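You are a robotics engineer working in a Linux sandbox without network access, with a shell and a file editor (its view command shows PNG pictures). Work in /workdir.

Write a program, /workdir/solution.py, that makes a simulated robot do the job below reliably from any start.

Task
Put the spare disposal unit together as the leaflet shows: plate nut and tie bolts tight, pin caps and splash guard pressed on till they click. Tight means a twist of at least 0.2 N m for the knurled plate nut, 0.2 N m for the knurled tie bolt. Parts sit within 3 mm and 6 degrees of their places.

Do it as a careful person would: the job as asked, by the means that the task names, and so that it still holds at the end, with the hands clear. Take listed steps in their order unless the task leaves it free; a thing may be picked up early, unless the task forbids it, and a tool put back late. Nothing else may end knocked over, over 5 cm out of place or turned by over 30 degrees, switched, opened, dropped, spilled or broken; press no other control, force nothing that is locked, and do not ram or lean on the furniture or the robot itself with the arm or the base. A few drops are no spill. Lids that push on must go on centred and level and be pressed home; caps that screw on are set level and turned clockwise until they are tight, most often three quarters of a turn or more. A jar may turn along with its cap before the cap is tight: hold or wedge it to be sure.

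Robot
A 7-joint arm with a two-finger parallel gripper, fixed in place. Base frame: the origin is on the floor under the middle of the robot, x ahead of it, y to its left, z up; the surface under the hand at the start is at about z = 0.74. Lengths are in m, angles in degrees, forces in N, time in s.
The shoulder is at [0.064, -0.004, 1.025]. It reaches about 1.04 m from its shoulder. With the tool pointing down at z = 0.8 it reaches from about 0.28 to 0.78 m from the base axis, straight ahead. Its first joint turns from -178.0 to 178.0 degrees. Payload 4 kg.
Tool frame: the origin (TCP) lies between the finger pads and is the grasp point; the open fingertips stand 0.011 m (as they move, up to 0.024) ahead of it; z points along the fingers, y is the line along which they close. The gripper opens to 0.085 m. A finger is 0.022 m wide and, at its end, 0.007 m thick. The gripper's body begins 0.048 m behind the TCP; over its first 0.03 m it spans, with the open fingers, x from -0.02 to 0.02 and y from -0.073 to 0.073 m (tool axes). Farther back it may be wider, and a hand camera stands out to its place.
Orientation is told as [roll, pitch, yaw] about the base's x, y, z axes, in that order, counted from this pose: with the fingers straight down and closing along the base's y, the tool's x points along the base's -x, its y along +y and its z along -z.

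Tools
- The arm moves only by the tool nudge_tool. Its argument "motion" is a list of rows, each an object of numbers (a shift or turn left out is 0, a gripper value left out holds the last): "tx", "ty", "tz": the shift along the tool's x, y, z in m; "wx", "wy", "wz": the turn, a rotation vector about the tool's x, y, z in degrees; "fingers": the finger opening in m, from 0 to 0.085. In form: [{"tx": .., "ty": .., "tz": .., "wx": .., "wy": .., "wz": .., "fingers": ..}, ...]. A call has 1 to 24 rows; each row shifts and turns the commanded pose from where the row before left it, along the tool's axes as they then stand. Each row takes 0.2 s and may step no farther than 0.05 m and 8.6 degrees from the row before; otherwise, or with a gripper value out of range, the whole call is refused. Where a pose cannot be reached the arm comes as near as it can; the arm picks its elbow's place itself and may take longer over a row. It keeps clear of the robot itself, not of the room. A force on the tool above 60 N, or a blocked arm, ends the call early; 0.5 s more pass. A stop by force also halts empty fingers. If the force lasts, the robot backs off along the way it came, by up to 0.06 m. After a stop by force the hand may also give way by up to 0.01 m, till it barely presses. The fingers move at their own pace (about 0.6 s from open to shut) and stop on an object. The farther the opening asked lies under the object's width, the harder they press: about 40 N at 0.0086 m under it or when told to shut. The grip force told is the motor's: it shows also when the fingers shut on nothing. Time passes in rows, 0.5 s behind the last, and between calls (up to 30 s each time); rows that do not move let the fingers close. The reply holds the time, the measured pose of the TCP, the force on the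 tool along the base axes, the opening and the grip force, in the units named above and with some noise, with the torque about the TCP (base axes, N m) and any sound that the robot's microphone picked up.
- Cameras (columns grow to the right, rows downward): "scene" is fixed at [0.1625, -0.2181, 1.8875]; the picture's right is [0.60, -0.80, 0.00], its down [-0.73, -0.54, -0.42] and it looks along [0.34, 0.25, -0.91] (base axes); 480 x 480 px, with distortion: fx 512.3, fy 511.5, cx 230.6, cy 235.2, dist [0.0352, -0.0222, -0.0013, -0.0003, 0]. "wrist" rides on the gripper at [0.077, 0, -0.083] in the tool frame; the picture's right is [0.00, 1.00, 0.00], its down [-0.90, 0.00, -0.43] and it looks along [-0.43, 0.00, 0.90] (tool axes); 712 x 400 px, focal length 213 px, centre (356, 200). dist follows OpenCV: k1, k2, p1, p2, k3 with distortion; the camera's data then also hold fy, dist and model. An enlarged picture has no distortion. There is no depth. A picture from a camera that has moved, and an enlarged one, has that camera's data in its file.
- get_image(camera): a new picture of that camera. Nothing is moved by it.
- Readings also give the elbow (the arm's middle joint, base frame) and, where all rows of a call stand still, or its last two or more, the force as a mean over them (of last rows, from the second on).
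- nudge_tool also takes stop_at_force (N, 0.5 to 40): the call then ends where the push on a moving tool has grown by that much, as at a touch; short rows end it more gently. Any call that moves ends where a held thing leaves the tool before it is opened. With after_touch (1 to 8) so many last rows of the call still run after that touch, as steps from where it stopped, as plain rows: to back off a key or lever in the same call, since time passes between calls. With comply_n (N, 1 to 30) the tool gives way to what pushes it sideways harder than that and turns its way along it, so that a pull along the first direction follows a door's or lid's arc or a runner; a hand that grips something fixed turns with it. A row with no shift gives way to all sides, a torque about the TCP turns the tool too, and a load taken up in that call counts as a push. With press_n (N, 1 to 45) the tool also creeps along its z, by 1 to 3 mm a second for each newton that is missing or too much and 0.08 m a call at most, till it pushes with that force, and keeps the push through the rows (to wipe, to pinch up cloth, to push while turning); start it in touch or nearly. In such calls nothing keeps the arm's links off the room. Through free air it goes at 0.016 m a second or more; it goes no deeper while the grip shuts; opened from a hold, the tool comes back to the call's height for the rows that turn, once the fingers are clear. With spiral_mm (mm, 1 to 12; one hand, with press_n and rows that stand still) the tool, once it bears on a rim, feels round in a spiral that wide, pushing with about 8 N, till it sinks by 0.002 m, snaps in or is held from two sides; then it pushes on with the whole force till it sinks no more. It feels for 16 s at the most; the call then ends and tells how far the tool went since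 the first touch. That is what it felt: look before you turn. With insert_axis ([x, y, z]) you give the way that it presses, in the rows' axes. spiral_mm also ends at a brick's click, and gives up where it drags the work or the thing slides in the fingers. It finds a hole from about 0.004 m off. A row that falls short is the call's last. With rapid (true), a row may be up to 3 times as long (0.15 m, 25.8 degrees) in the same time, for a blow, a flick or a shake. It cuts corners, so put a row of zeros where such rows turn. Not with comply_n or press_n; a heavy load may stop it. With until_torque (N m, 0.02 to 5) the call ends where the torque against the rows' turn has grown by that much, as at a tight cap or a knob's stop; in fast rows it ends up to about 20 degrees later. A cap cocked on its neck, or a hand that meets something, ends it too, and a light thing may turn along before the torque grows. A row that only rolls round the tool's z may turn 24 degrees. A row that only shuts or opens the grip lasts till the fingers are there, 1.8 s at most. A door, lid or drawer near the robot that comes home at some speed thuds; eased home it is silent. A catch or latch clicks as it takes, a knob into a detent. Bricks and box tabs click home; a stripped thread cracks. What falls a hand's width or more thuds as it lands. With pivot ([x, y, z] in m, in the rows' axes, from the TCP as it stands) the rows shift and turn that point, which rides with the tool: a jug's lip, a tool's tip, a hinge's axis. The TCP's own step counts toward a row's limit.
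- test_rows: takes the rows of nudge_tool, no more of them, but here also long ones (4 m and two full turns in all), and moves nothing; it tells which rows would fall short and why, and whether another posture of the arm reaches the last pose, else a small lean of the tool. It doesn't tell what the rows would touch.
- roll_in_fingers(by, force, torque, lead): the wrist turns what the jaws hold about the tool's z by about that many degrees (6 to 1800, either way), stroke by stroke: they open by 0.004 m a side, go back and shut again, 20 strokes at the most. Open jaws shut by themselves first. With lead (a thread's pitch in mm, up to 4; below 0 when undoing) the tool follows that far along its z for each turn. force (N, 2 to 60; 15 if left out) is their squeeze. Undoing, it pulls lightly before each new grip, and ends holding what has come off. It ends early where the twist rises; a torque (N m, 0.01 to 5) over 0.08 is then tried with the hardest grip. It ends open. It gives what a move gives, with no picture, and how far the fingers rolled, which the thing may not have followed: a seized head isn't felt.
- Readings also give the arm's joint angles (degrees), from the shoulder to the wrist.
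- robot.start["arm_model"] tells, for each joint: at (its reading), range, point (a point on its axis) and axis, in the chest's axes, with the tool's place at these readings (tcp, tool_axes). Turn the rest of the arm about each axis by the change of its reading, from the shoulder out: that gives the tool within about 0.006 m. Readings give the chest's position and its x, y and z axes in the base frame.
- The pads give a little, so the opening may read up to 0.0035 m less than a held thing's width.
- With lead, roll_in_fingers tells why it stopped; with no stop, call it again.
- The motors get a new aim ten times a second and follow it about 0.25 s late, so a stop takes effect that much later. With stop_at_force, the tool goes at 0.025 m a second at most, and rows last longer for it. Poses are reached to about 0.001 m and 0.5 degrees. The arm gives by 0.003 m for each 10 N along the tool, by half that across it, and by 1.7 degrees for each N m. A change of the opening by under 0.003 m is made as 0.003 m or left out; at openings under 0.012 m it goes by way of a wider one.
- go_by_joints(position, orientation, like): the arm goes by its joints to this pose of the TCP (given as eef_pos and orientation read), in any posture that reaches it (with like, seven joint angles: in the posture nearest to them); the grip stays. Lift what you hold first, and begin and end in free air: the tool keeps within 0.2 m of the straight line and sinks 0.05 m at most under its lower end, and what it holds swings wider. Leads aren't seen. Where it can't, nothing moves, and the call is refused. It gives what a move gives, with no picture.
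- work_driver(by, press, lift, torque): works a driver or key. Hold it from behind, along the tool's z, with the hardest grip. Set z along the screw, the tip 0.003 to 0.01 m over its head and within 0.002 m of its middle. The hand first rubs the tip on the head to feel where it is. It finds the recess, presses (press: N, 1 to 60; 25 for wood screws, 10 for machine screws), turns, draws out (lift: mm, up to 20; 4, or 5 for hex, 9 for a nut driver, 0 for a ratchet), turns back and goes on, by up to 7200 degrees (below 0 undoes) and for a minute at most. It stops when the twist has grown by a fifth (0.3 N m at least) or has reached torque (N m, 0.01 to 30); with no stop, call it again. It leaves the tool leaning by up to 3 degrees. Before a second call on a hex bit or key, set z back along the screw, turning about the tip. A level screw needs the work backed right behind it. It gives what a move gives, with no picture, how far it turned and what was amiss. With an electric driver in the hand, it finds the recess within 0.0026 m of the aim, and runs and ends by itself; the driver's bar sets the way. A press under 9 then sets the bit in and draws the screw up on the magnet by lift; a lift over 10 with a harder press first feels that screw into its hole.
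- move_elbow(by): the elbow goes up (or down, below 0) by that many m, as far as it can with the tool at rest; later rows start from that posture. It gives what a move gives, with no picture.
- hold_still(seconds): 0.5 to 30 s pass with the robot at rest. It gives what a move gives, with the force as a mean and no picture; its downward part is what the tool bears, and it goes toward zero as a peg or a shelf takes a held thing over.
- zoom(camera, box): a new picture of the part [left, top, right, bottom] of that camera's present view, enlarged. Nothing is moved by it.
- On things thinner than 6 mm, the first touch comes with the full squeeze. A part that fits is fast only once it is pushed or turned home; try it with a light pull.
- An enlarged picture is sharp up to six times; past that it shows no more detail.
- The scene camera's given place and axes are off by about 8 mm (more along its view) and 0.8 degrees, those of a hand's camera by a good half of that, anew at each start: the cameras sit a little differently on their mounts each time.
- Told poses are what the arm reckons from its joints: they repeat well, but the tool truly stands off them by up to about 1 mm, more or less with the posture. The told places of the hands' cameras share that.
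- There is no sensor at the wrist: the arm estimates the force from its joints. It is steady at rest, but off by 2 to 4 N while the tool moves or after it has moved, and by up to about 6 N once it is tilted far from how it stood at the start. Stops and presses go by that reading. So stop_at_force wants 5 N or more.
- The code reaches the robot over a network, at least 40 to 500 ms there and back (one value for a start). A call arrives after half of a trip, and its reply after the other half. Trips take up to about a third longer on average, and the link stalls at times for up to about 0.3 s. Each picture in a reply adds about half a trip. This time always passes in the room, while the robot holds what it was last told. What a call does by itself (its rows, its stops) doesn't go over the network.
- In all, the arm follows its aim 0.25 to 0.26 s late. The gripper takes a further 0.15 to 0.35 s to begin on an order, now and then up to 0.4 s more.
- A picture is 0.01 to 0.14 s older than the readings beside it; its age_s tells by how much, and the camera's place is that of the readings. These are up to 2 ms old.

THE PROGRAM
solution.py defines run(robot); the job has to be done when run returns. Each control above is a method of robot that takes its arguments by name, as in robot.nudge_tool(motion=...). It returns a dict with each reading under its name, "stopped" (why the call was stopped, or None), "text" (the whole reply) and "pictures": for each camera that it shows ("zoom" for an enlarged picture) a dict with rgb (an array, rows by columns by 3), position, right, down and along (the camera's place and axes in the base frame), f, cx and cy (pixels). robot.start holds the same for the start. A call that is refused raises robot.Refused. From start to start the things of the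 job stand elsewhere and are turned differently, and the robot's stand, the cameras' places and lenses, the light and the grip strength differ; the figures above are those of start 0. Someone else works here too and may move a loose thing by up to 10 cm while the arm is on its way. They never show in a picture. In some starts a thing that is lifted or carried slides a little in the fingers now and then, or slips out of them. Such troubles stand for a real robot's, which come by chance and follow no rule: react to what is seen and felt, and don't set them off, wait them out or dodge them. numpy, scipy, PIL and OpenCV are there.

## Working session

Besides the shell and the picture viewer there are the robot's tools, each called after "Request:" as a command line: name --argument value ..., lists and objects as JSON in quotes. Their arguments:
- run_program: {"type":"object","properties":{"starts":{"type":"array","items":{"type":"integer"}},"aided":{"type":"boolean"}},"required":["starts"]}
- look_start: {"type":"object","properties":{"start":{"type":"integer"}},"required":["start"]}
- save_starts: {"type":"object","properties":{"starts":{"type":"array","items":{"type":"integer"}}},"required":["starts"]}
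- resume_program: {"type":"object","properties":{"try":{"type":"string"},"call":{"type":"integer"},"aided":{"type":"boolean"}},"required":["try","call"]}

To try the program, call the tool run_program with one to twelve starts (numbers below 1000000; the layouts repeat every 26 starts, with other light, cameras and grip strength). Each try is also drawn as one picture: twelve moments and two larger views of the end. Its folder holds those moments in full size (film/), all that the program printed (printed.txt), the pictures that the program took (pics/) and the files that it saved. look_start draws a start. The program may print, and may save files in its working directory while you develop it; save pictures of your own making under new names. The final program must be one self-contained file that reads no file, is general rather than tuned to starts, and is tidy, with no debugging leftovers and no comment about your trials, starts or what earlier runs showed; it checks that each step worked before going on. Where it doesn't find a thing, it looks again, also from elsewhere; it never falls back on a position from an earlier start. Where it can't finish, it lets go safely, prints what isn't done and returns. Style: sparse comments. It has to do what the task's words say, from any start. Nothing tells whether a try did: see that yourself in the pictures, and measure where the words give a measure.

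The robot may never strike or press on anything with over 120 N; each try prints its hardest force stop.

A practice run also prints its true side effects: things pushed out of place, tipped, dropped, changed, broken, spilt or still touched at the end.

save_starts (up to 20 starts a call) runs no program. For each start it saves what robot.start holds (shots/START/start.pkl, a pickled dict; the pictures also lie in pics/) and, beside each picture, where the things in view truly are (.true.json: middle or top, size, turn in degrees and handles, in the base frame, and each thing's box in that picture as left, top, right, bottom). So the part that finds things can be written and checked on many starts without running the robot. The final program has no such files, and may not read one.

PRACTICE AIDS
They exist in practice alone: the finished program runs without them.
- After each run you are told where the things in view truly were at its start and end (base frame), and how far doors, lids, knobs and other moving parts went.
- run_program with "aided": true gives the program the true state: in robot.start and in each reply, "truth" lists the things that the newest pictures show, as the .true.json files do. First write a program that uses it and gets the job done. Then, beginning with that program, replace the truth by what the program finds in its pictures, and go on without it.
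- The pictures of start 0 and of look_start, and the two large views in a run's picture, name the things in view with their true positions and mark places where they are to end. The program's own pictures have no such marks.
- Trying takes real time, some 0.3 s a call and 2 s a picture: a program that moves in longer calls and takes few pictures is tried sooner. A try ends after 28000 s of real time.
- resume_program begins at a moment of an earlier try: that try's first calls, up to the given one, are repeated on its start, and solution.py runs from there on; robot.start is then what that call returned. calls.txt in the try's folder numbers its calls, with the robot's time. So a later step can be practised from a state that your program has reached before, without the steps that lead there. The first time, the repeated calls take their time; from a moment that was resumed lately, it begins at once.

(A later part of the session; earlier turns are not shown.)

```bash
cd /workdir && cat src/a_geometry.py src/b_parts.py src/c_fit.py
```

```text
"""Puts the spare disposal unit together. Lengths are in mm and angles in degrees."""
import itertools
import math
from collections import namedtuple
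from functools import cached_property

import cv2
import numpy as np
from scipy import ndimage
from scipy.spatial.transform import Rotation

UP = np.array([0.0, 0.0, 1.0])
DOWN = np.diag([-1.0, 1.0, -1.0])


# ---------------------------------------------------------------- poses

def rot(vector):
    return cv2.Rodrigues(np.radians(np.asarray(vector, float)))[0]


def rotz(angle):
    return rot([0, 0, angle])


def rotvec(R):
    return Rotation.from_matrix(R).as_rotvec(degrees=True)


def pose(p=(0, 0, 0), R=np.eye(3)):
    T = np.eye(4)
    T[:3, :3], T[:3, 3] = R, p
    return T


def inv(T):
    return pose(-T[:3, :3].T @ T[:3, 3], T[:3, :3].T)


def apply(T, points):
    return np.asarray(points, float) @ T[:3, :3].T + T[:3, 3]


def shifted(T, by):
    return pose(T[:3, 3] + by, T[:3, :3])


def raised(T, by):
    return shifted(T, by * UP)


def unit(v):
    return v / (np.linalg.norm(v, axis=-1, keepdims=True) + 1e-12)


def bearing(v):
    return math.degrees(math.atan2(v[1], v[0]))


def polar(radius, angle, z=0.0):
    return np.array([radius * math.cos(math.radians(angle)), radius * math.sin(math.radians(angle)), z])


def wrap(angle, period=360.0):
    return (angle + period / 2) % period - period / 2


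def tilt_of(T):
    return math.degrees(math.acos(np.clip(T[2, 2], -1, 1)))


def apart(A, B):
    """Level distance between two poses."""
    return float(np.linalg.norm(A[:2, 3] - B[:2, 3]))


# ---------------------------------------------------------------- shapes

class Shape:
    """Upright tubes and boxes, and the edges that a camera sees on them."""

    def __init__(self, spacing):
        self.spacing = spacing
        self.points, self.tangents = np.zeros((0, 3)), np.zeros((0, 3))
        self.tubes, self.boxes, self.barrels = [], [], []

    def add(self, points, tangents):
        self.points = np.vstack([self.points, points])
        self.tangents = np.vstack([self.tangents, tangents])
        return self

    def count(self, length, least):
        return max(least, int(length / self.spacing))

    def circle(self, r, z, at=(0, 0)):
        a = np.linspace(0, 2 * np.pi, self.count(6.3 * r, 16), endpoint=False)
        return self.add(np.c_[at[0] + r * np.cos(a), at[1] + r * np.sin(a), z + 0 * a],
                        np.c_[-np.sin(a), np.cos(a), 0 * a])

    def line(self, a, b):
        a, b = np.asarray(a, float), np.asarray(b, float)
        n = self.count(np.linalg.norm(b - a), 2)
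        return self.add(a + np.outer((np.arange(n) + 0.5) / n, b - a), np.tile(unit(b - a), (n, 1)))

    def tube(self, r0, r1, z0, z1, at=(0, 0), rims=True):
        self.tubes.append((np.array([at[0], at[1]], float), r0, r1, z0, z1))
        self.barrels.append((np.array([at[0], at[1]], float), r1, z0, z1))
        if rims:
            for r, z in itertools.product((r0, r1) if r0 else (r1,), (z0, z1)):
                self.circle(r, z, at)
        return self

    def bevelled(self, r0, r1, z0, z1, inner=0.0, outer=0.0):
        """A tube whose inner and outer edges are chamfered."""
        self.tube(r0 + inner, r1, z0 + outer, z1 - outer, rims=False)
        self.tubes.append((np.zeros(2), r0 + inner, r1 - outer, z0, z1))
        self.tubes.append((np.zeros(2), r0, r1 - outer, z0 + inner, z1 - inner))
        rims = {(r1, z0 + outer), (r1, z1 - outer), (r1 - outer, z1)}
        if r0:
            rims |= {(r0, z0 + inner), (r0, z1 - inner), (r0 + inner, z1)}
        for r, z in sorted(rims):
            self.circle(r, z)
        return self

    def box(self, x, y, z, turn=0.0, edges=True, lean=0.0):
        R = rotz(turn) @ rot([-lean, 0, 0])
        low, high = np.array([x, y, z], float).T
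        self.boxes.append((R, low, high))
        if edges:
            for a, b in itertools.combinations(itertools.product(x, y, z), 2):
                if sum(p != q for p, q in zip(a, b)) == 1:
                    self.line(R @ a, R @ b)
        return self

    @cached_property
    def ball(self):
        """Middle and radius of a ball that holds the solids."""
        corners = [np.r_[at, 0] + polar(r, a, z) for at, _, r, *ends in self.tubes for z in ends
                   for a in range(0, 360, 45)]
        corners += [R @ c for R, low, high in self.boxes for c in itertools.product(*zip(low, high))]
        middle = (np.min(corners, axis=0) + np.max(corners, axis=0)) / 2
        return middle, np.linalg.norm(corners - middle, axis=1).max()

    def edges(self, eye):
        """Edge points and tangents, with the outlines of the barrels as seen from the eye."""
        points, tangents = [self.points], [self.tangents]
        for at, r, z0, z1 in self.barrels:
            away = eye[:2] - at
            spread = math.degrees(math.acos(min(1.0, r / (np.linalg.norm(away) + 1e-9))))
            n = self.count(z1 - z0, 2)
            for side in (-spread, spread) if spread > 15 else ():
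                foot = at + polar(r, bearing(away) + side)[:2]
                points.append(np.c_[np.tile(foot, (n, 1)), z0 + (np.arange(n) + 0.5) / n * (z1 - z0)])
                tangents.append(np.tile(UP, (n, 1)))
        return np.vstack(points), np.vstack(tangents)

    def hides(self, points, eye, grow):
        """Which points the solids, grown by that much, hide from the eye."""
        ray = eye - points + 1e-9
        hidden = np.zeros(len(points), bool)
        for at, r0, r1, z0, z1 in self.tubes:
            t = np.sort((np.array([[z0 - grow], [z1 + grow]]) - points[:, 2]) / ray[:, 2], axis=0).clip(0, 1)
            p, d = points[:, :2] - at, ray[:, :2]
            nearest = np.clip(-(p * d).sum(1) / (d * d).sum(1), t[0], t[1])
            near, a, b = (np.linalg.norm(p + d * s[:, None], axis=1) for s in (nearest, t[0], t[1]))
            hidden |= (t[1] > t[0]) & (near < r1 + grow) & (np.maximum(a, b) > (r0 - grow if r0 else -1))
        for R, low, high in self.boxes:
            p, d = points @ R, ray @ R + 1e-9
            a, b = (low - grow - p) / d, (high + grow - p) / d
            hidden |= np.minimum(a, b).max(1).clip(0, 1) < np.maximum(a, b).min(1).clip(0, 1)
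        return hidden

    def distance(self, points):
        """Signed distance of each point from the solids."""
        gaps = []
        for at, r0, r1, z0, z1 in self.tubes:
            r = np.linalg.norm(points[:, :2] - at, axis=1)
            gaps.append(np.c_[np.maximum(r - r1, r0 - r) if r0 else r - r1,
                              np.maximum(points[:, 2] - z1, z0 - points[:, 2])])
        for R, low, high in self.boxes:
            gaps.append(np.maximum(low - points @ R, points @ R - high))
        return np.min([np.linalg.norm(g.clip(0), axis=1) + g.max(1).clip(None, 0) for g in gaps], axis=0)


# ---------------------------------------------------------------- the parts

TABLE = 740.0
EARS = (30, 150, 270)
EAR_RADIUS = 80.0
PIN_RADIUS = 31.0


def motor_shape():
    s = Shape(2.5).tube(52, 61.6, 0, 103.4, rims=False).tube(53.5, 61.6, 100, 105, rims=False)
    s.tube(0, 60, 0, 86.2, rims=False).box((50, 96), (-17, 17), (52, 86), -30, edges=False)
    s.barrels.clear()
    s.tube(0, 4.95, 86, 121, rims=False)
    s.circle(61.55, 105).circle(53.47, 105).circle(52, 103.35).circle(52, 86.35).circle(4, 122)
    for ear in EARS:
        R = rotz(ear)
        s.box((61, 88.9), (-9.85, 9.85), (88.1, 105), ear).circle(3.7, 105, polar(EAR_RADIUS, ear))
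        for side in (1, -1):
            s.box((64.75, 72), sorted((3.75 * side, 9.85 * side)), (105, 119), ear, edges=False)
            s.box((64.75, 72), sorted((6.2 * side, 9.85 * side)), (105, 123.8), ear, edges=False)
            prong = [(3.75 * side, 105), (3.75 * side, 119), (6.2 * side, 123.8), (9.85 * side, 123.8),
                     (9.85 * side, 105)]
            for a, b in zip(prong, prong[1:]):
                s.line(R @ (64.75, *a), R @ (72, *a))
                for x in (64.75, 72):
                    s.line(R @ (x, *a), R @ (x, *b))
    return s


def plate_shape():
    s = Shape(2.0).tube(5.3, 44.7, 0, 4, rims=False).tube(6.2, 14, 3, 15, rims=False)
    s.circle(44.7, 0.3).circle(44.6, 4).circle(14, 4).circle(13.9, 15).circle(6.25, 15)
    for side in (0, 180):
        s.tube(0, 2.95, 4, 21.2, polar(PIN_RADIUS, side), rims=False).circle(2.15, 22, polar(PIN_RADIUS, side))
        for dot in range(50, 131, 20):
            s.circle(2, 4, polar(36.1, side + dot))
    return s


def nut_shape():
    s = Shape(1.0).tube(0, 12.5, 0, 17.5, rims=False).tube(0, 10.8, 0, 20, rims=False)
    s.barrels = [(np.zeros(2), 12.95, 1, 17.5)]
    return s.circle(12.6, 0.5).circle(12.7, 17.8).circle(10.8, 20)


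def slotted_shape():
    s = Shape(2.5).bevelled(47.5, 51.45, 0, 35, 0.6, 0.6)
    s.spacing = 5.0
    for slot, r in itertools.product(range(0, 360, 15), (47.3, 51.55)):
        corners = [rotz(slot) @ (r, y, z) for y, z in ((-1.8, 9), (1.8, 9), (1.8, 26), (-1.8, 26), (-1.8, 9))]
        for a, b in zip(corners, corners[1:]):
            s.line(a, b)
    return s


def hopper_shape():
    s = Shape(2.5).tube(52.3, 60.75, 0, 50, rims=False).tube(38.2, 60.75, 48, 54, rims=False)
    s.tube(38.2, 42.95, 53, 85.7, rims=False)
    s.circle(60.75, 0.2).circle(60.75, 54).circle(42.95, 54).circle(42.85, 85.7).circle(38.2, 85.7)
    for ear in EARS:
        s.box((59.7, 90.85), (-10.7, 10.7), (48, 54), ear).circle(3.85, 54, polar(EAR_RADIUS, ear))
        s.box((60, 71), (-2.7, 2.7), (0, 48), ear)
    return s


def guard_shape():
    s = Shape(2.5).tube(43.3, 48.45, 0.3, 15.6, rims=False).tube(21, 48, 11, 16, rims=False)
    s.barrels.pop()
    s.circle(48.45, 0.3).circle(48.45, 15.6).circle(21, 16).circle(21, 11)
    for slit, y in itertools.product(range(0, 360, 45), (-0.7, 0.7)):
        s.line(rotz(slit) @ (23, y, 16), rotz(slit) @ (40, y, 16))
    return s


def bolt_shape():
    s = Shape(1.5).tube(0, 3, 1, 68, rims=False).circle(2, 0).circle(3, 1).tube(0, 7, 68, 74)
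    return s.tube(0, 12.35, 74, 86.7).tube(0, 11, 80, 88, rims=False).circle(11, 88)


def block_shape():
    s = Shape(3.0).box((-85, 85), (-25, 25), (0, 40))
    for x in (-60, 0, 60):
        s.circle(3.7, 40, (x, 0))
    return s


def leaflet_shape():
    s, R = Shape(6.0), rot([-30, 0, 0])
    s.box((-215, 215), (0, 12), (0, 308), edges=False, lean=30)
    for depth in (30, 60, 90, 120):
        s.box((-215, 215), (depth, 165), (0, 1.7 * depth), edges=False)
    for height in (0, 97, 186, 308):
        s.line(R @ (-215, 0, height), R @ (215, 0, height))
    for x in (-215, 215):
        s.line((x, 0, 0), R @ (x, 0, 308))
    return s


SHAPES = {
    "motor": motor_shape(),
    "seal": Shape(1.2).bevelled(5.35, 15, 0, 8, 1, 0.6),
    "plate": plate_shape(),
    "nut": nut_shape(),
    "lug": Shape(1.0).box((-6.45, 6.45), (-13.4, 13.4), (0.1, 9.85)).circle(3.5, 9.85),
    "cap": Shape(0.8).bevelled(0, 7, 0, 11, 0, 0.9),
    "ring": slotted_shape(),
    "gasket": Shape(2.5).tube(52, 62, 0.5, 5.2),
    "hopper": hopper_shape(),
    "bolt": bolt_shape(),
    "mount": Shape(2.5).bevelled(43.65, 55.6, 0, 9, 1, 0),
    "guard": guard_shape(),
    "block": block_shape(),
    "rack": Shape(5.0).tube(0, 80, 0, 12),
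    "leaflet": leaflet_shape(),
}
HEAD = Shape(1.5).tube(0, 12.35, 74, 88)
OUTLET = Shape(1.5).tube(0, 14, 62, 88, rims=False).tube(0, 16.5, 88, 96)
OUTLET_PLACE = pose([0, 0, 69], rotz(-30) @ rot([0, 90, 0]))


# ---------------------------------------------------------------- the hand

MOUNT = pose([76.9, 0, -82.9], rot([-20, -20, 88.37]))


def finger_tip(opening):
    """How far the fingertips stand ahead of the TCP; they swing on links."""
    return math.sqrt(57.5 ** 2 - (opening / 2 - 5.7) ** 2) - 33.1


def finger_shape(opening):
    s, y, tip = Shape(3.0), opening / 2, finger_tip(opening)
    for side in (0, 180):
        s.box((-11, 11), (y, y + 8), (tip - 38, tip - 3.5), side, edges=False)
        s.box((-8.7, 8.7), (y, y + 8), (tip - 38, tip), side, edges=False)
        s.box((-8, 8), (y + 4, y + 15), (tip - 38, tip - 7), side, edges=False)
        s.box((-20, 20), (y + 2, y + 34), (tip - 90, tip - 38), side, edges=False)
    return s


def hand_balls(opening):
    """Balls (x, y, z, radius) that make up the hand, in the tool's frame."""
    y, tip = opening / 2, finger_tip(opening)
    finger = [(x, y + out, tip - up, 0) for x in (-11, -5.5, 0, 5.5, 11) for out in (0, 7.5)
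              for up in (0, 6, 14, 24, 36)]
    finger += [(x, y + 7.5, tip - up, 5) for x in (-3, 3) for up in (13, 20, 28, 36)]
    for x in (-8, 8):
        finger += [(x, y + 8, tip - 45, 10), (x, y + 25, tip - 51, 11), (x, y / 2 + 43, tip / 2 - 63, 14),
                   (x, 60, -75, 15), (x, y / 2 + 10, tip / 2 - 62, 14)]
    body = [(0, 0, -100, 42), (0, 0, -135, 45), (82, 0, -95, 32), (50, 0, -120, 20)]
    body += [(0, 0, -back, 55) for back in (180, 225, 270, 310)]
    return np.vstack([finger, np.array(finger) * [1, -1, 1, 1], body])


# ---------------------------------------------------------------- fitting shapes to pictures

def camera_pose(picture):
    R = np.column_stack([picture["right"], picture["down"], picture["along"]])
    return pose(1000 * np.asarray(picture["position"]), Rotation.from_matrix(R).as_matrix())


def sample(image, uv):
    uv = np.asarray(uv, np.float32)
    return cv2.remap(image, uv[..., 0], uv[..., 1], cv2.INTER_LINEAR, borderMode=cv2.BORDER_REPLICATE)


def edge_field(tone):
    """Doubled edge direction at each pixel, of unit length where the edge is crisp."""
    gx, gy = (cv2.Sobel(tone, cv2.CV_32F, *order, scale=1 / 8) for order in ((1, 0), (0, 1)))
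    xx, yy, xy = (gx * gx).sum(2), (gy * gy).sum(2), (gx * gy).sum(2)
    return np.dstack([xx - yy, 2 * xy]) / (xx + yy + 0.2 ** 2)[..., None]


def doubled(normals):
    return np.c_[normals[:, 0] ** 2 - normals[:, 1] ** 2, 2 * normals[:, 0] * normals[:, 1]]


class View:
    """A picture, its camera, and the things that are known to stand in its way."""

    def __init__(self, picture, correction=np.eye(4), tool=None, screens=()):
        self.rgb = np.asarray(picture["rgb"], np.uint8)
        self.f, self.centre = picture["f"], np.array([picture["cx"], picture["cy"]]) - 0.5
        self.told = camera_pose(picture)
        self.camera = self.told @ correction
        self.tool, self.screens = tool, list(screens)
        self.tone = cv2.GaussianBlur(np.sqrt(self.rgb.astype(np.float32) + 8), (0, 0), 0.8)
        self.field = edge_field(self.tone)

    def project(self, points):
        q = apply(inv(self.camera), points)
        return self.f * q[..., :2] / np.maximum(q[..., 2:], 1.0) + self.centre

    def covers(self, uv, margin=3):
        return ((uv > margin) & (uv < np.array(self.rgb.shape[1::-1]) - 1 - margin)).all(-1)

    def on_level(self, uv, z):
        """Where the rays of these pixels meet the level z."""
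        uv = np.asarray(uv, float)
        rays = np.concatenate([(uv - self.centre) / self.f, np.ones_like(uv[..., :1])], -1) @ self.camera[:3, :3].T
        return self.camera[:3, 3] + rays * (z - self.camera[2, 3]) / rays[..., 2:]

    def screened(self, points):
        eye, hidden = self.camera[:3, 3], np.zeros(len(points), bool)
        rays = unit(points - eye)
        for shape, T, grow in self.screens:
            middle, radius = apply(T, shape.ball[0]) - eye, shape.ball[1] + 2
            near = ~hidden & (middle @ middle - (rays @ middle) ** 2 < radius ** 2)
            if near.any():
                hidden[near] = shape.hides(apply(inv(T), points[near]), apply(inv(T), eye), grow)
        return hidden

    def outline(self, shape, T):
        """The visible edge points of a shape: places, pixels and normals in the picture."""
        eye = apply(inv(T), self.camera[:3, 3])
        local, tangents = shape.edges(eye)
        points = apply(T, local)
        uv = self.project(points)
        keep = self.covers(uv) & ~shape.hides(local, eye, -0.15) & ~self.screened(points)
        along = unit(self.project(points + 0.1 * tangents @ T[:3, :3].T) - uv)
        return points[keep], uv[keep], (along[:, ::-1] * [1, -1])[keep]

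    def contrast(self, uv, normals, reach):
        """Edge strength at each pixel step from -reach to reach along the normals."""
        lines = uv[:, None] + normals[:, None] * np.arange(-reach - 0.5, reach + 1)[:, None]
        aside = (normals[:, ::-1] * [1, -1])[:, None]
        profile = sum(sample(self.tone, lines + s * aside) for s in (-1.5, 0, 1.5)) / 3
        return np.linalg.norm(np.diff(profile, axis=1), axis=2)

    def match(self, uv, normals, reach):
        """Offset and firmness of the likeliest edge near each predicted pixel."""
        g = self.contrast(uv, normals, reach + 4)
        a, b, c = g[:, 3:-5], g[:, 4:-4], g[:, 5:-3]
        crisp = (b - 0.8 * np.minimum(g[:, :-8], g[:, 8:])).clip(0) * ((b >= a) & (b > c))
        firm = crisp ** 2 / (crisp ** 2 + 0.16 ** 2)
        steps = np.arange(-reach, reach + 1)
        rows = np.arange(len(uv))
        best = (firm * crisp ** 0.25 * np.exp(-1.5 * (steps / reach) ** 2)).argmax(1)
        a, b, c = a[rows, best], b[rows, best], c[rows, best]
        return steps[best] + np.clip(0.5 * (c - a) / (2 * b - a - c + 1e-6), -0.5, 0.5), firm[rows, best]

    def slopes(self, points, normals):
        """Pixels along the normal for each mm that a point moves."""
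        q = apply(inv(self.camera), points)
        return self.f / q[:, 2:] * np.c_[normals, -(normals * q[:, :2]).sum(1) / q[:, 2]] @ self.camera[:3, :3].T


def nudged(T, step, pivot):
    """T shifted by step[:3] and turned by step[3:] about the pivot."""
    R = rot(step[3:])
    return pose(pivot + step[:3] - R @ pivot, R) @ T


def edge_equations(view, shape, T, reach):
    """Edge points, their slopes, how far off they are seen, and their weights."""
    points, uv, normals = view.outline(shape, T)
    if len(points) < 8:
        return points[:0], points[:0], np.zeros(0), np.zeros(0)
    offsets, firm = view.match(uv, normals, reach)
    weights = firm / (1 + (3 * offsets / reach) ** 2) ** 2 * min(1.0, 100 / len(points))
    return points, view.slopes(points, normals), offsets, weights


def agreement(view, shape, T, within=1.5):
    """The share of a shape's visible edges that show in the picture."""
    _, uv, normals = view.outline(shape, T)
    if len(uv) < 12:
        return 0.0
    offsets, firm = view.match(uv, normals, math.ceil(within))
    return float(np.mean(firm * (np.abs(offsets) < within)))


def scan(view, shape, poses, span, step, plane=np.eye(3)[:2]):
    """The best of these poses, each tried at shifts of up to span in that plane."""
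    steps = np.arange(-round(span / step), round(span / step) + 1) * step
    shifts = np.array(list(itertools.product(steps, steps))) @ plane
    best, field = (-1.0, poses[0]), None
    for T in poses:
        points, uv, normals = view.outline(shape, T)
        if len(points) < 16:
            continue
        some = slice(None, None, len(uv) // 250 + 1)
        q = apply(inv(view.camera), points[some]) + (shifts @ view.camera[:3, :3])[:, None]
        if field is None:
            field = cv2.GaussianBlur(view.field, (0, 0), max(0.6 * step * view.f / q[..., 2].mean(), 0.5))
        moved = view.f * q[..., :2] / q[..., 2:] + view.centre
        scores = (sample(field, moved) * doubled(normals[some])).sum((1, 2)) / (moved.shape[1] + 20)
        if scores.max() > best[0]:
            best = scores.max(), shifted(T, shifts[scores.argmax()])
    return best[1]


def fit(views, shape, T, sigma, reaches=(6, 4, 3, 2, 2), axes=np.eye(3), pivot=None):
    """Pulls a pose onto the edges; sigma tells how freely it shifts and turns along the axes."""
    pivot = T[:3, 3] if pivot is None else pivot
    stiffness = np.diag(1 / np.square(np.maximum(sigma, 1e-4)))
    total = np.zeros(6)
    for reach in reaches:
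        H, g = stiffness.copy(), -stiffness @ total
        for view in views:
            points, slopes, offsets, weights = edge_equations(view, shape, T, reach)
            J = np.c_[slopes @ axes, np.radians(np.cross(points - pivot, slopes)) @ axes]
            H += J.T @ (J * weights[:, None])
            g += J.T @ (weights * offsets)
        step = np.linalg.solve(H, g)
        total += step
        T = nudged(T, np.r_[axes @ step[:3], axes @ step[3:]], pivot)
        pivot = pivot + axes @ step[:3]
    return T


def solve_mount(views, sightings):
    """The hand camera's true offset and the motor's pose, from where each view saw it."""
    correction, T = np.eye(4), sightings[0]
    marks = np.array([polar(60, a, 105) for a in EARS])
    seen = [apply(inv(v.camera) @ S, marks) for v, S in zip(views, sightings)]
    T = pose([*T[:2, 3], TABLE], rotz(bearing(T[:, 0])))
    stiffness = np.diag(1 / np.square([6, 6, 6, 0.6, 0.6, 0.6, 50, 50, 0.4, 1e-3, 1e-3, 20]))
    for reach in (0, 0, 0, 7, 5, 3, 2, 2, 2):
        H = stiffness.copy()
        g = -stiffness @ np.r_[correction[:3, 3], rotvec(correction[:3, :3]), 0, 0, T[2, 3] - TABLE, 0, 0, 0]
        for view, local in zip(views, seen):
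            view.camera = view.told @ correction
            if reach:
                points, slopes, offsets, weights = edge_equations(view, SHAPES["motor"], T, reach)
            else:
                points, slopes = np.repeat(apply(T, marks), 3, axis=0), np.tile(np.eye(3), (3, 1))
                offsets, weights = (apply(view.camera, local) - apply(T, marks)).ravel(), np.ones(9)
            R, eye = view.camera[:3, :3], view.camera[:3, 3]
            J = np.c_[-slopes @ R, -np.radians(np.cross(points - eye, slopes)) @ R,
                      slopes, np.radians(np.cross(points - T[:3, 3], slopes))]
            Hv, gv = J.T @ (J * weights[:, None]), J.T @ (weights * offsets)
            # Each view may be off by itself, as the arm's reckoning is.
            own = Hv[:, :6] @ np.linalg.inv(Hv[:6, :6] + np.diag(1 / np.square([0.25] * 3 + [0.05] * 3)))
            H += Hv - own @ Hv[:6]
            g += gv - own @ gv[:6]
        step = np.linalg.solve(H, g)
        correction = correction @ pose(step[:3], rot(step[3:6]))
        T = nudged(T, step[6:], T[:3, 3])
    return correction, T
```

```bash
cd /workdir && cat src/d_find.py src/e_arm.py
```

```text
# ---------------------------------------------------------------- finding things on the table

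# Hue, saturation and value ranges.
COLOURS = {
    "red": ((-18, 14), (0.5, 1), (0.18, 1)),
    "orange": ((15, 36), (0.68, 1), (0.25, 1)),
    "brass": ((36, 62), (0.49, 1), (0.2, 1)),
    "green": ((105, 175), (0.35, 1), (0.1, 1)),
    "black": ((-90, 270), (0, 1), (0, 0.25)),
    "wood": ((20, 52), (0.25, 0.9), (0.15, 1)),
    "steel": ((-90, 270), (0, 0.5), (0.08, 1)),
}
# Colour, height of the face seen from above, period of the turn, and least share of edges seen.
LOOKS = {
    "motor": ("steel", 105, 120, 0.4), "hopper": ("black", 54, 120, 0.3), "block": ("wood", 40, 180, 0.4),
    "guard": ("black", 16, 45, 0.4), "gasket": ("green", 5, 0, 0.45), "ring": ("steel", 35, 15, 0.45),
    "mount": ("steel", 9, 0, 0.4), "plate": ("steel", 4, 180, 0.5), "bolt": ("brass", 12, 360, 0.42),
    "nut": ("brass", 14, 0, 0.35), "seal": ("orange", 7, 0, 0.5), "cap": ("red", 8, 0, 0.45),
    "lug": ("steel", 10, 180, 0.5),
}
BOLT_HEAD = np.array([0.0, 0.0, 81.0])
RACK = 12.0


def coloured(rgb, colour):
    hsv = cv2.cvtColor(rgb.astype(np.float32) / 255, cv2.COLOR_RGB2HSV)
    hsv[..., 0] = wrap(hsv[..., 0] - 90) + 90
    low, high = np.array(COLOURS[colour]).T
    return ((hsv >= low) & (hsv <= high)).all(-1)


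def body_pixels(view, shape, T):
    """Pixels spread over what is seen of a shape."""
    _, uv, _ = view.outline(shape, T)
    if len(uv) < 12:
        return uv[:0]
    grid = np.array(list(itertools.product(*np.linspace(uv.min(0), uv.max(0), 28).T)))
    eye = apply(inv(T), view.camera[:3, 3])
    rays = unit(np.c_[(grid - view.centre) / view.f, np.ones(len(grid))] @ (inv(T) @ view.camera)[:3, :3].T)
    depth = np.linalg.norm(eye - shape.points.mean(0))
    return grid[shape.hides(eye + 3 * depth * rays, eye, -0.5) & ~view.screened(apply(T, eye + depth * rays))]


def colour_share(view, kind, T):
    uv = body_pixels(view, HEAD if kind == "bolt" else SHAPES[kind], T)
    return coloured(sample(view.rgb, uv[None]), LOOKS[kind][0]).mean() if len(uv) > 10 else 0.0


def share_in_view(view, shape, T):
    points = apply(T, shape.points[::3])
    return np.mean(view.covers(view.project(points)) & ~view.screened(points))


def colour_seeds(view, kind):
    colour, height = LOOKS[kind][:2]
    mask = cv2.morphologyEx(coloured(view.rgb, colour).astype(np.uint8), cv2.MORPH_CLOSE, np.ones((3, 3)))
    size = view.f / (view.camera[2, 3] - TABLE) * (5 if kind == "cap" else 9)
    mask = mask.astype(np.float32)
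    lumps = cv2.GaussianBlur(mask, (0, 0), 0.8 * size) - cv2.GaussianBlur(mask, (0, 0), 2 * size)
    rows, columns = np.nonzero((lumps == ndimage.maximum_filter(lumps, int(2 * size) + 1)) & (lumps > 0.15))
    order = np.argsort(-lumps[rows, columns])[:8]
    return [(view.on_level([columns[i], rows[i]], TABLE + height)[:2], 0.0) for i in order]


def face_seeds(view, kind, level):
    """Places and turns at which the edges of the kind's upper face show at that level."""
    shape, height, period = SHAPES[kind], *LOOKS[kind][1:3]
    cell = 0.9 if kind == "lug" else 1.5
    w, h = view.rgb.shape[1::-1]
    corners = view.on_level([[0, 0], [w, 0], [0, h], [w, h]], level + height)[:, :2]
    corners = corners.clip(view.camera[:2, 3] - 480, view.camera[:2, 3] + 480)
    x, y = np.meshgrid(*(np.arange(a, b, cell) for a, b in zip(corners.min(0), corners.max(0) + 200 * cell / 100)))
    uv = view.project(np.dstack([x, y, 0 * x + level + height]))
    finer = cell * view.f / (view.camera[2, 3] - level - height)
    field = edge_field(sample(cv2.GaussianBlur(view.tone, (0, 0), 0.4 * finer), uv)) * view.covers(uv)[..., None]
    field = cv2.GaussianBlur(field, (0, 0), 0.7)
    face = (np.abs(shape.points[:, 2] - height) < 0.7) & (np.abs(shape.tangents[:, 2]) < 0.5)
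    half = int(np.linalg.norm(shape.points[face, :2], axis=1).max() / cell) + 2
    best, turns = np.full(x.shape, -1.0, np.float32), np.zeros(x.shape)
    for turn in {"lug": range(0, period, 12), "block": range(0, period, 4)}.get(kind, [0]):
        R = rotz(turn)
        spots = np.round(shape.points[face] @ R.T / cell).astype(int) + half
        kernel = np.zeros((2 * half + 1, 2 * half + 1, 2), np.float32)
        np.add.at(kernel, (spots[:, 1], spots[:, 0]), -doubled(shape.tangents[face] @ R.T) / face.sum())
        score = sum(cv2.filter2D(field[..., i], -1, kernel[..., i], borderType=cv2.BORDER_CONSTANT) for i in (0, 1))
        turns[score > best] = turn
        best = np.maximum(best, score)
    rows, columns = np.nonzero((best == ndimage.maximum_filter(best, 7)) & (best > 0.15))
    order = np.argsort(-best[rows, columns])[:8 if kind == "lug" else 4]
    return [(np.array([x[i, j], y[i, j]]), turns[i, j]) for i, j in zip(rows[order], columns[order])]


def resting_poses(kind, place, turn, level):
    if kind == "bolt":
        lying = [rotz(a) @ rot([0, 82.6, 0]) for a in range(0, 360, 3)]
        return [pose(np.r_[place, level + 13] - R @ BOLT_HEAD, R) for R in lying]
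    period = LOOKS[kind][2]
    turns = turn + np.arange(-6, 7, 2) if kind in ("lug", "block") else np.arange(0, max(period, 1), 3)
    return [pose([*place, level], rotz(a)) for a in turns]


def settle(view, kind, T, loose=1.0):
    """Fits a thing that rests on something level."""
    if kind == "bolt":
        return fit([view], SHAPES[kind], T, [4, 4, 0.5 * loose, 0, 3, 5], axes=rotz(bearing(T[:, 2])),
                   pivot=apply(T, BOLT_HEAD))
    return fit([view], SHAPES[kind], T, [4, 4, 0.5 * loose, 0, 0, 5 if LOOKS[kind][2] else 0])


def likeness(view, kind, T):
    """How well the picture bears out such a thing at T; at least 1 if it is there."""
    if colour_share(view, kind, T) < 0.4:
        return 0.0
    within = max(1.5, 0.35 * view.f / np.linalg.norm(T[:3, 3] - view.camera[:3, 3]))
    return agreement(view, SHAPES[kind], T, within) / LOOKS[kind][3]


def detect(view, kind):
    """Things of this kind in the picture, as (likeness, pose), best first."""
    found = []
    for level in (TABLE, TABLE + RACK) if kind == "gasket" else (TABLE,):
        by_colour = kind in ("bolt", "nut", "seal", "cap")
        for place, turn in colour_seeds(view, kind) if by_colour else face_seeds(view, kind, level):
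            poses = resting_poses(kind, place, turn, level)
            if kind != "bolt" and colour_share(view, kind, poses[0]) < 0.25:
                continue
            T = settle(view, kind, scan(view, SHAPES[kind], poses, 6, 1.2), 6.0)
            seen = share_in_view(view, SHAPES[kind], T)
            if seen > 0.55:
                found.append((likeness(view, kind, T) * (0.7 + 0.3 * seen), T))
    return sorted(found, key=lambda f: -f[0])


def find_leaflet(views, behind, facing):
    """The leaflet's pose, sought round a place and about a turn."""
    shape, best = SHAPES["leaflet"], pose([*behind[:2], TABLE], rotz(facing))
    for span, step, turns in ((320, 16, np.arange(-60, 61, 4)), (24, 4, np.arange(-4, 4.1, 1))):
        shifts = np.array(list(itertools.product(*[np.arange(-span, span + 1, step)] * 2, [0])))
        fields = [cv2.GaussianBlur(v.field, (0, 0), 0.4 * step * v.f / (v.camera[2, 3] - TABLE)) for v in views]
        tried = []
        for T in (best @ pose(R=rotz(turn)) for turn in turns):
            points, scores = apply(T, shape.points[::3]), np.zeros(len(shifts))
            for view, field in zip(views, fields):
                along = unit(view.project(points + shape.tangents[::3] @ T[:3, :3].T) - view.project(points))
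                uv = view.project(points + shifts[:, None])
                scores -= ((sample(field, uv) * doubled(along)).sum(2) * view.covers(uv)).sum(1)
            tried.append((scores.max(), shifted(T, shifts[scores.argmax()])))
        best = max(tried, key=lambda t: t[0])[1]
    return best


# ---------------------------------------------------------------- the arm

class Trouble(Exception):
    """A step did not work out."""


def between(A, B, share):
    turn = rotvec(A[:3, :3].T @ B[:3, :3])
    return pose(A[:3, 3] + share * (B[:3, 3] - A[:3, 3]), A[:3, :3] @ rot(share * turn))


def gap(A, B):
    return np.linalg.norm(B[:3, 3] - A[:3, 3]), np.linalg.norm(rotvec(A[:3, :3].T @ B[:3, :3]))


class Arm:
    def __init__(self, robot):
        self.robot, self.reply = robot, robot.start
        self.aim = self.tool
        model = robot.start["arm_model"]
        points = 1000 * (np.array(model["point"] + [model["tcp"]]) + robot.start["chest position"])
        self.shoulder = np.r_[points[0, :2], points[1, 2]]
        self.upper, self.fore, self.hand = (np.linalg.norm(points[i + 2] - points[i]) for i in (1, 3, 5))

    @property
    def tool(self):
        R = Rotation.from_euler("xyz", self.reply["orientation"], degrees=True).as_matrix()
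        return pose(1000 * np.array(self.reply["eef_pos"]), R @ DOWN)

    @property
    def opening(self):
        return 1000 * self.reply["grip_width"]

    def joints(self, T):
        """Joint angles with the elbow up, or None out of reach."""
        wrist = T[:3, 3] - self.hand * T[:3, 2] - self.shoulder
        cosine = (wrist @ wrist - self.upper ** 2 - self.fore ** 2) / (2 * self.upper * self.fore)
        if abs(cosine) > 1:
            return None
        bend = math.acos(cosine)
        lift = math.atan2(math.hypot(*wrist[:2]), wrist[2]) - math.atan2(self.fore * math.sin(bend),
                                                                         self.upper + self.fore * cosine)
        R = (rotz(bearing(wrist)) @ rot([0, math.degrees(lift + bend), 0])).T @ T[:3, :3]
        return np.array([bearing(wrist), math.degrees(lift), 0, math.degrees(bend), -bearing(R[:, 2]), tilt_of(R),
                         wrap(180 - bearing([-R[2, 0], R[2, 1]]))])

    def forward(self, q):
        upper = rotz(q[0]) @ rot([0, q[1], 0])
        fore = upper @ rotz(-q[2]) @ rot([0, q[3], 0])
        R = fore @ rotz(-q[4]) @ rot([0, q[5], 0]) @ rotz(180 - q[6])
        return pose(self.shoulder + self.upper * upper[:, 2] + self.fore * fore[:, 2] + self.hand * R[:, 2], R)

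    def room(self, T):
        """Degrees left before a joint nears its end or the arm a stretched posture."""
        q = self.joints(T)
        if q is None:
            return -99.0
        return min(q[3] - 15, 141 - q[3], 125 - abs(q[4]), q[5] - 12, 113 - q[5], 165 - abs(q[6]))

    def call(self, name, **arguments):
        self.reply = getattr(self.robot, name)(**arguments)
        return self.reply

    def rows(self, poses, fingers=None):
        rows, last = [], self.aim
        for T in poses:
            step = inv(last) @ T
            values = np.r_[step[:3, 3] / 1000, rotvec(step[:3, :3])].tolist()
            rows.append(dict(zip(("tx", "ty", "tz", "wx", "wy", "wz"), values)))
            if fingers is not None:
                rows[-1]["fingers"] = float(np.clip(fingers, 0, 85)) / 1000
            last = T
        return rows

    def line(self, goal, stride=45.0, start=None):
        start = self.aim if start is None else start
        length, angle = gap(start, goal)
        n = int(max(length / stride, angle / 8)) + 1
        return [between(start, goal, (i + 1) / n) for i in range(n)]

    def swing(self, start, goal):
        """The poses that go() passes on its way from start, which is near the present pose."""
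        a, b = np.array(self.reply["joint angles"]), self.joints(goal)
        if self.joints(self.aim) is not None:
            a += wrap(self.joints(start) - self.joints(self.aim))
        error = start[:3, 3] - self.forward(a)[:3, 3]
        shares = np.linspace(0, 1, int(np.abs(b - a) @ [0.8, 0.8, 0.5, 0.6, 0.3, 0.4, 0.1]) + 2)
        return [shifted(self.forward(a + s * (b - a)), (1 - s) * error) for s in shares]

    def go(self, goal):
        angles = Rotation.from_matrix(goal[:3, :3] @ DOWN).as_euler("xyz", degrees=True)
        self.call("go_by_joints", position=(goal[:3, 3] / 1000).tolist(), orientation=angles.tolist(),
                  like=self.joints(goal).tolist())
        self.arrive(goal)

    def arrive(self, goal):
        length, angle = gap(goal, self.tool)
        self.aim = self.tool if length > 1.6 or angle > 0.8 else goal
        if self.reply["stopped"] or length > 20 or angle > 6:
            raise Trouble("a move fell short (%s)" % (self.reply["stopped"] or "out of reach"))

    def move(self, goal, stride=30.0, fingers=None):
        """Moves straight through free air."""
        poses = self.line(goal, stride) + [goal]
        for batch in itertools.batched(poses, 24):
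            self.call("nudge_tool", motion=self.rows(batch, fingers))
            self.arrive(batch[-1])

    def feel(self, poses, force):
        """Moves till it meets that force; tells whether it did."""
        for batch in itertools.batched(poses, 24):
            if self.call("nudge_tool", motion=self.rows(batch), stop_at_force=force)["stopped"]:
                way = [between(a, b, s) for a, b in zip([self.aim, *batch], batch) for s in np.linspace(0, 1, 20)]
                self.aim = min(way, key=lambda T: gap(T, self.tool)[0])
                return True
            self.aim = batch[-1]
        return False

    def grip(self, opening):
        self.call("nudge_tool", motion=self.rows([self.aim], opening))


class HandCamera:
    def __init__(self, arm):
        self.arm = arm
        self.lens = arm.robot.start["pictures"]["wrist"]
        self.correction = np.eye(4)
        self.offsets = []

    def look(self, points=None, box=None, most=6.0):
        """An enlarged picture that holds these points, or that box."""
        tool, size = self.arm.tool, np.array(self.lens["rgb"].shape[1::-1], float)
        if box is None:
            q = apply(inv(tool @ MOUNT @ self.correction), points)
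            uv = self.lens["f"] * q[:, :2] / np.maximum(q[:, 2:], 10) + [self.lens["cx"], self.lens["cy"]]
            low, high = uv.min(0).clip(0, size), uv.max(0).clip(0, size)
            half = size / 2 * np.clip(((high - low) / size).max(), 1 / most, 0.85)
            middle = np.clip((low + high) / 2, half, size - half)
            box = np.r_[middle - half, middle + half].tolist()
        picture = dict(self.arm.robot.zoom(camera="wrist", box=box)["pictures"]["zoom"])
        # The camera's place and the tool's are told from origins that lie slightly apart.
        self.offsets.append((tool @ MOUNT)[:3, 3] / 1000 - picture["position"])
        picture["position"] = picture["position"] + np.median(self.offsets, axis=0)
        tool = camera_pose(picture) @ inv(MOUNT)
        return View(picture, self.correction, tool, [(finger_shape(self.arm.opening), tool, 0.6)])
```

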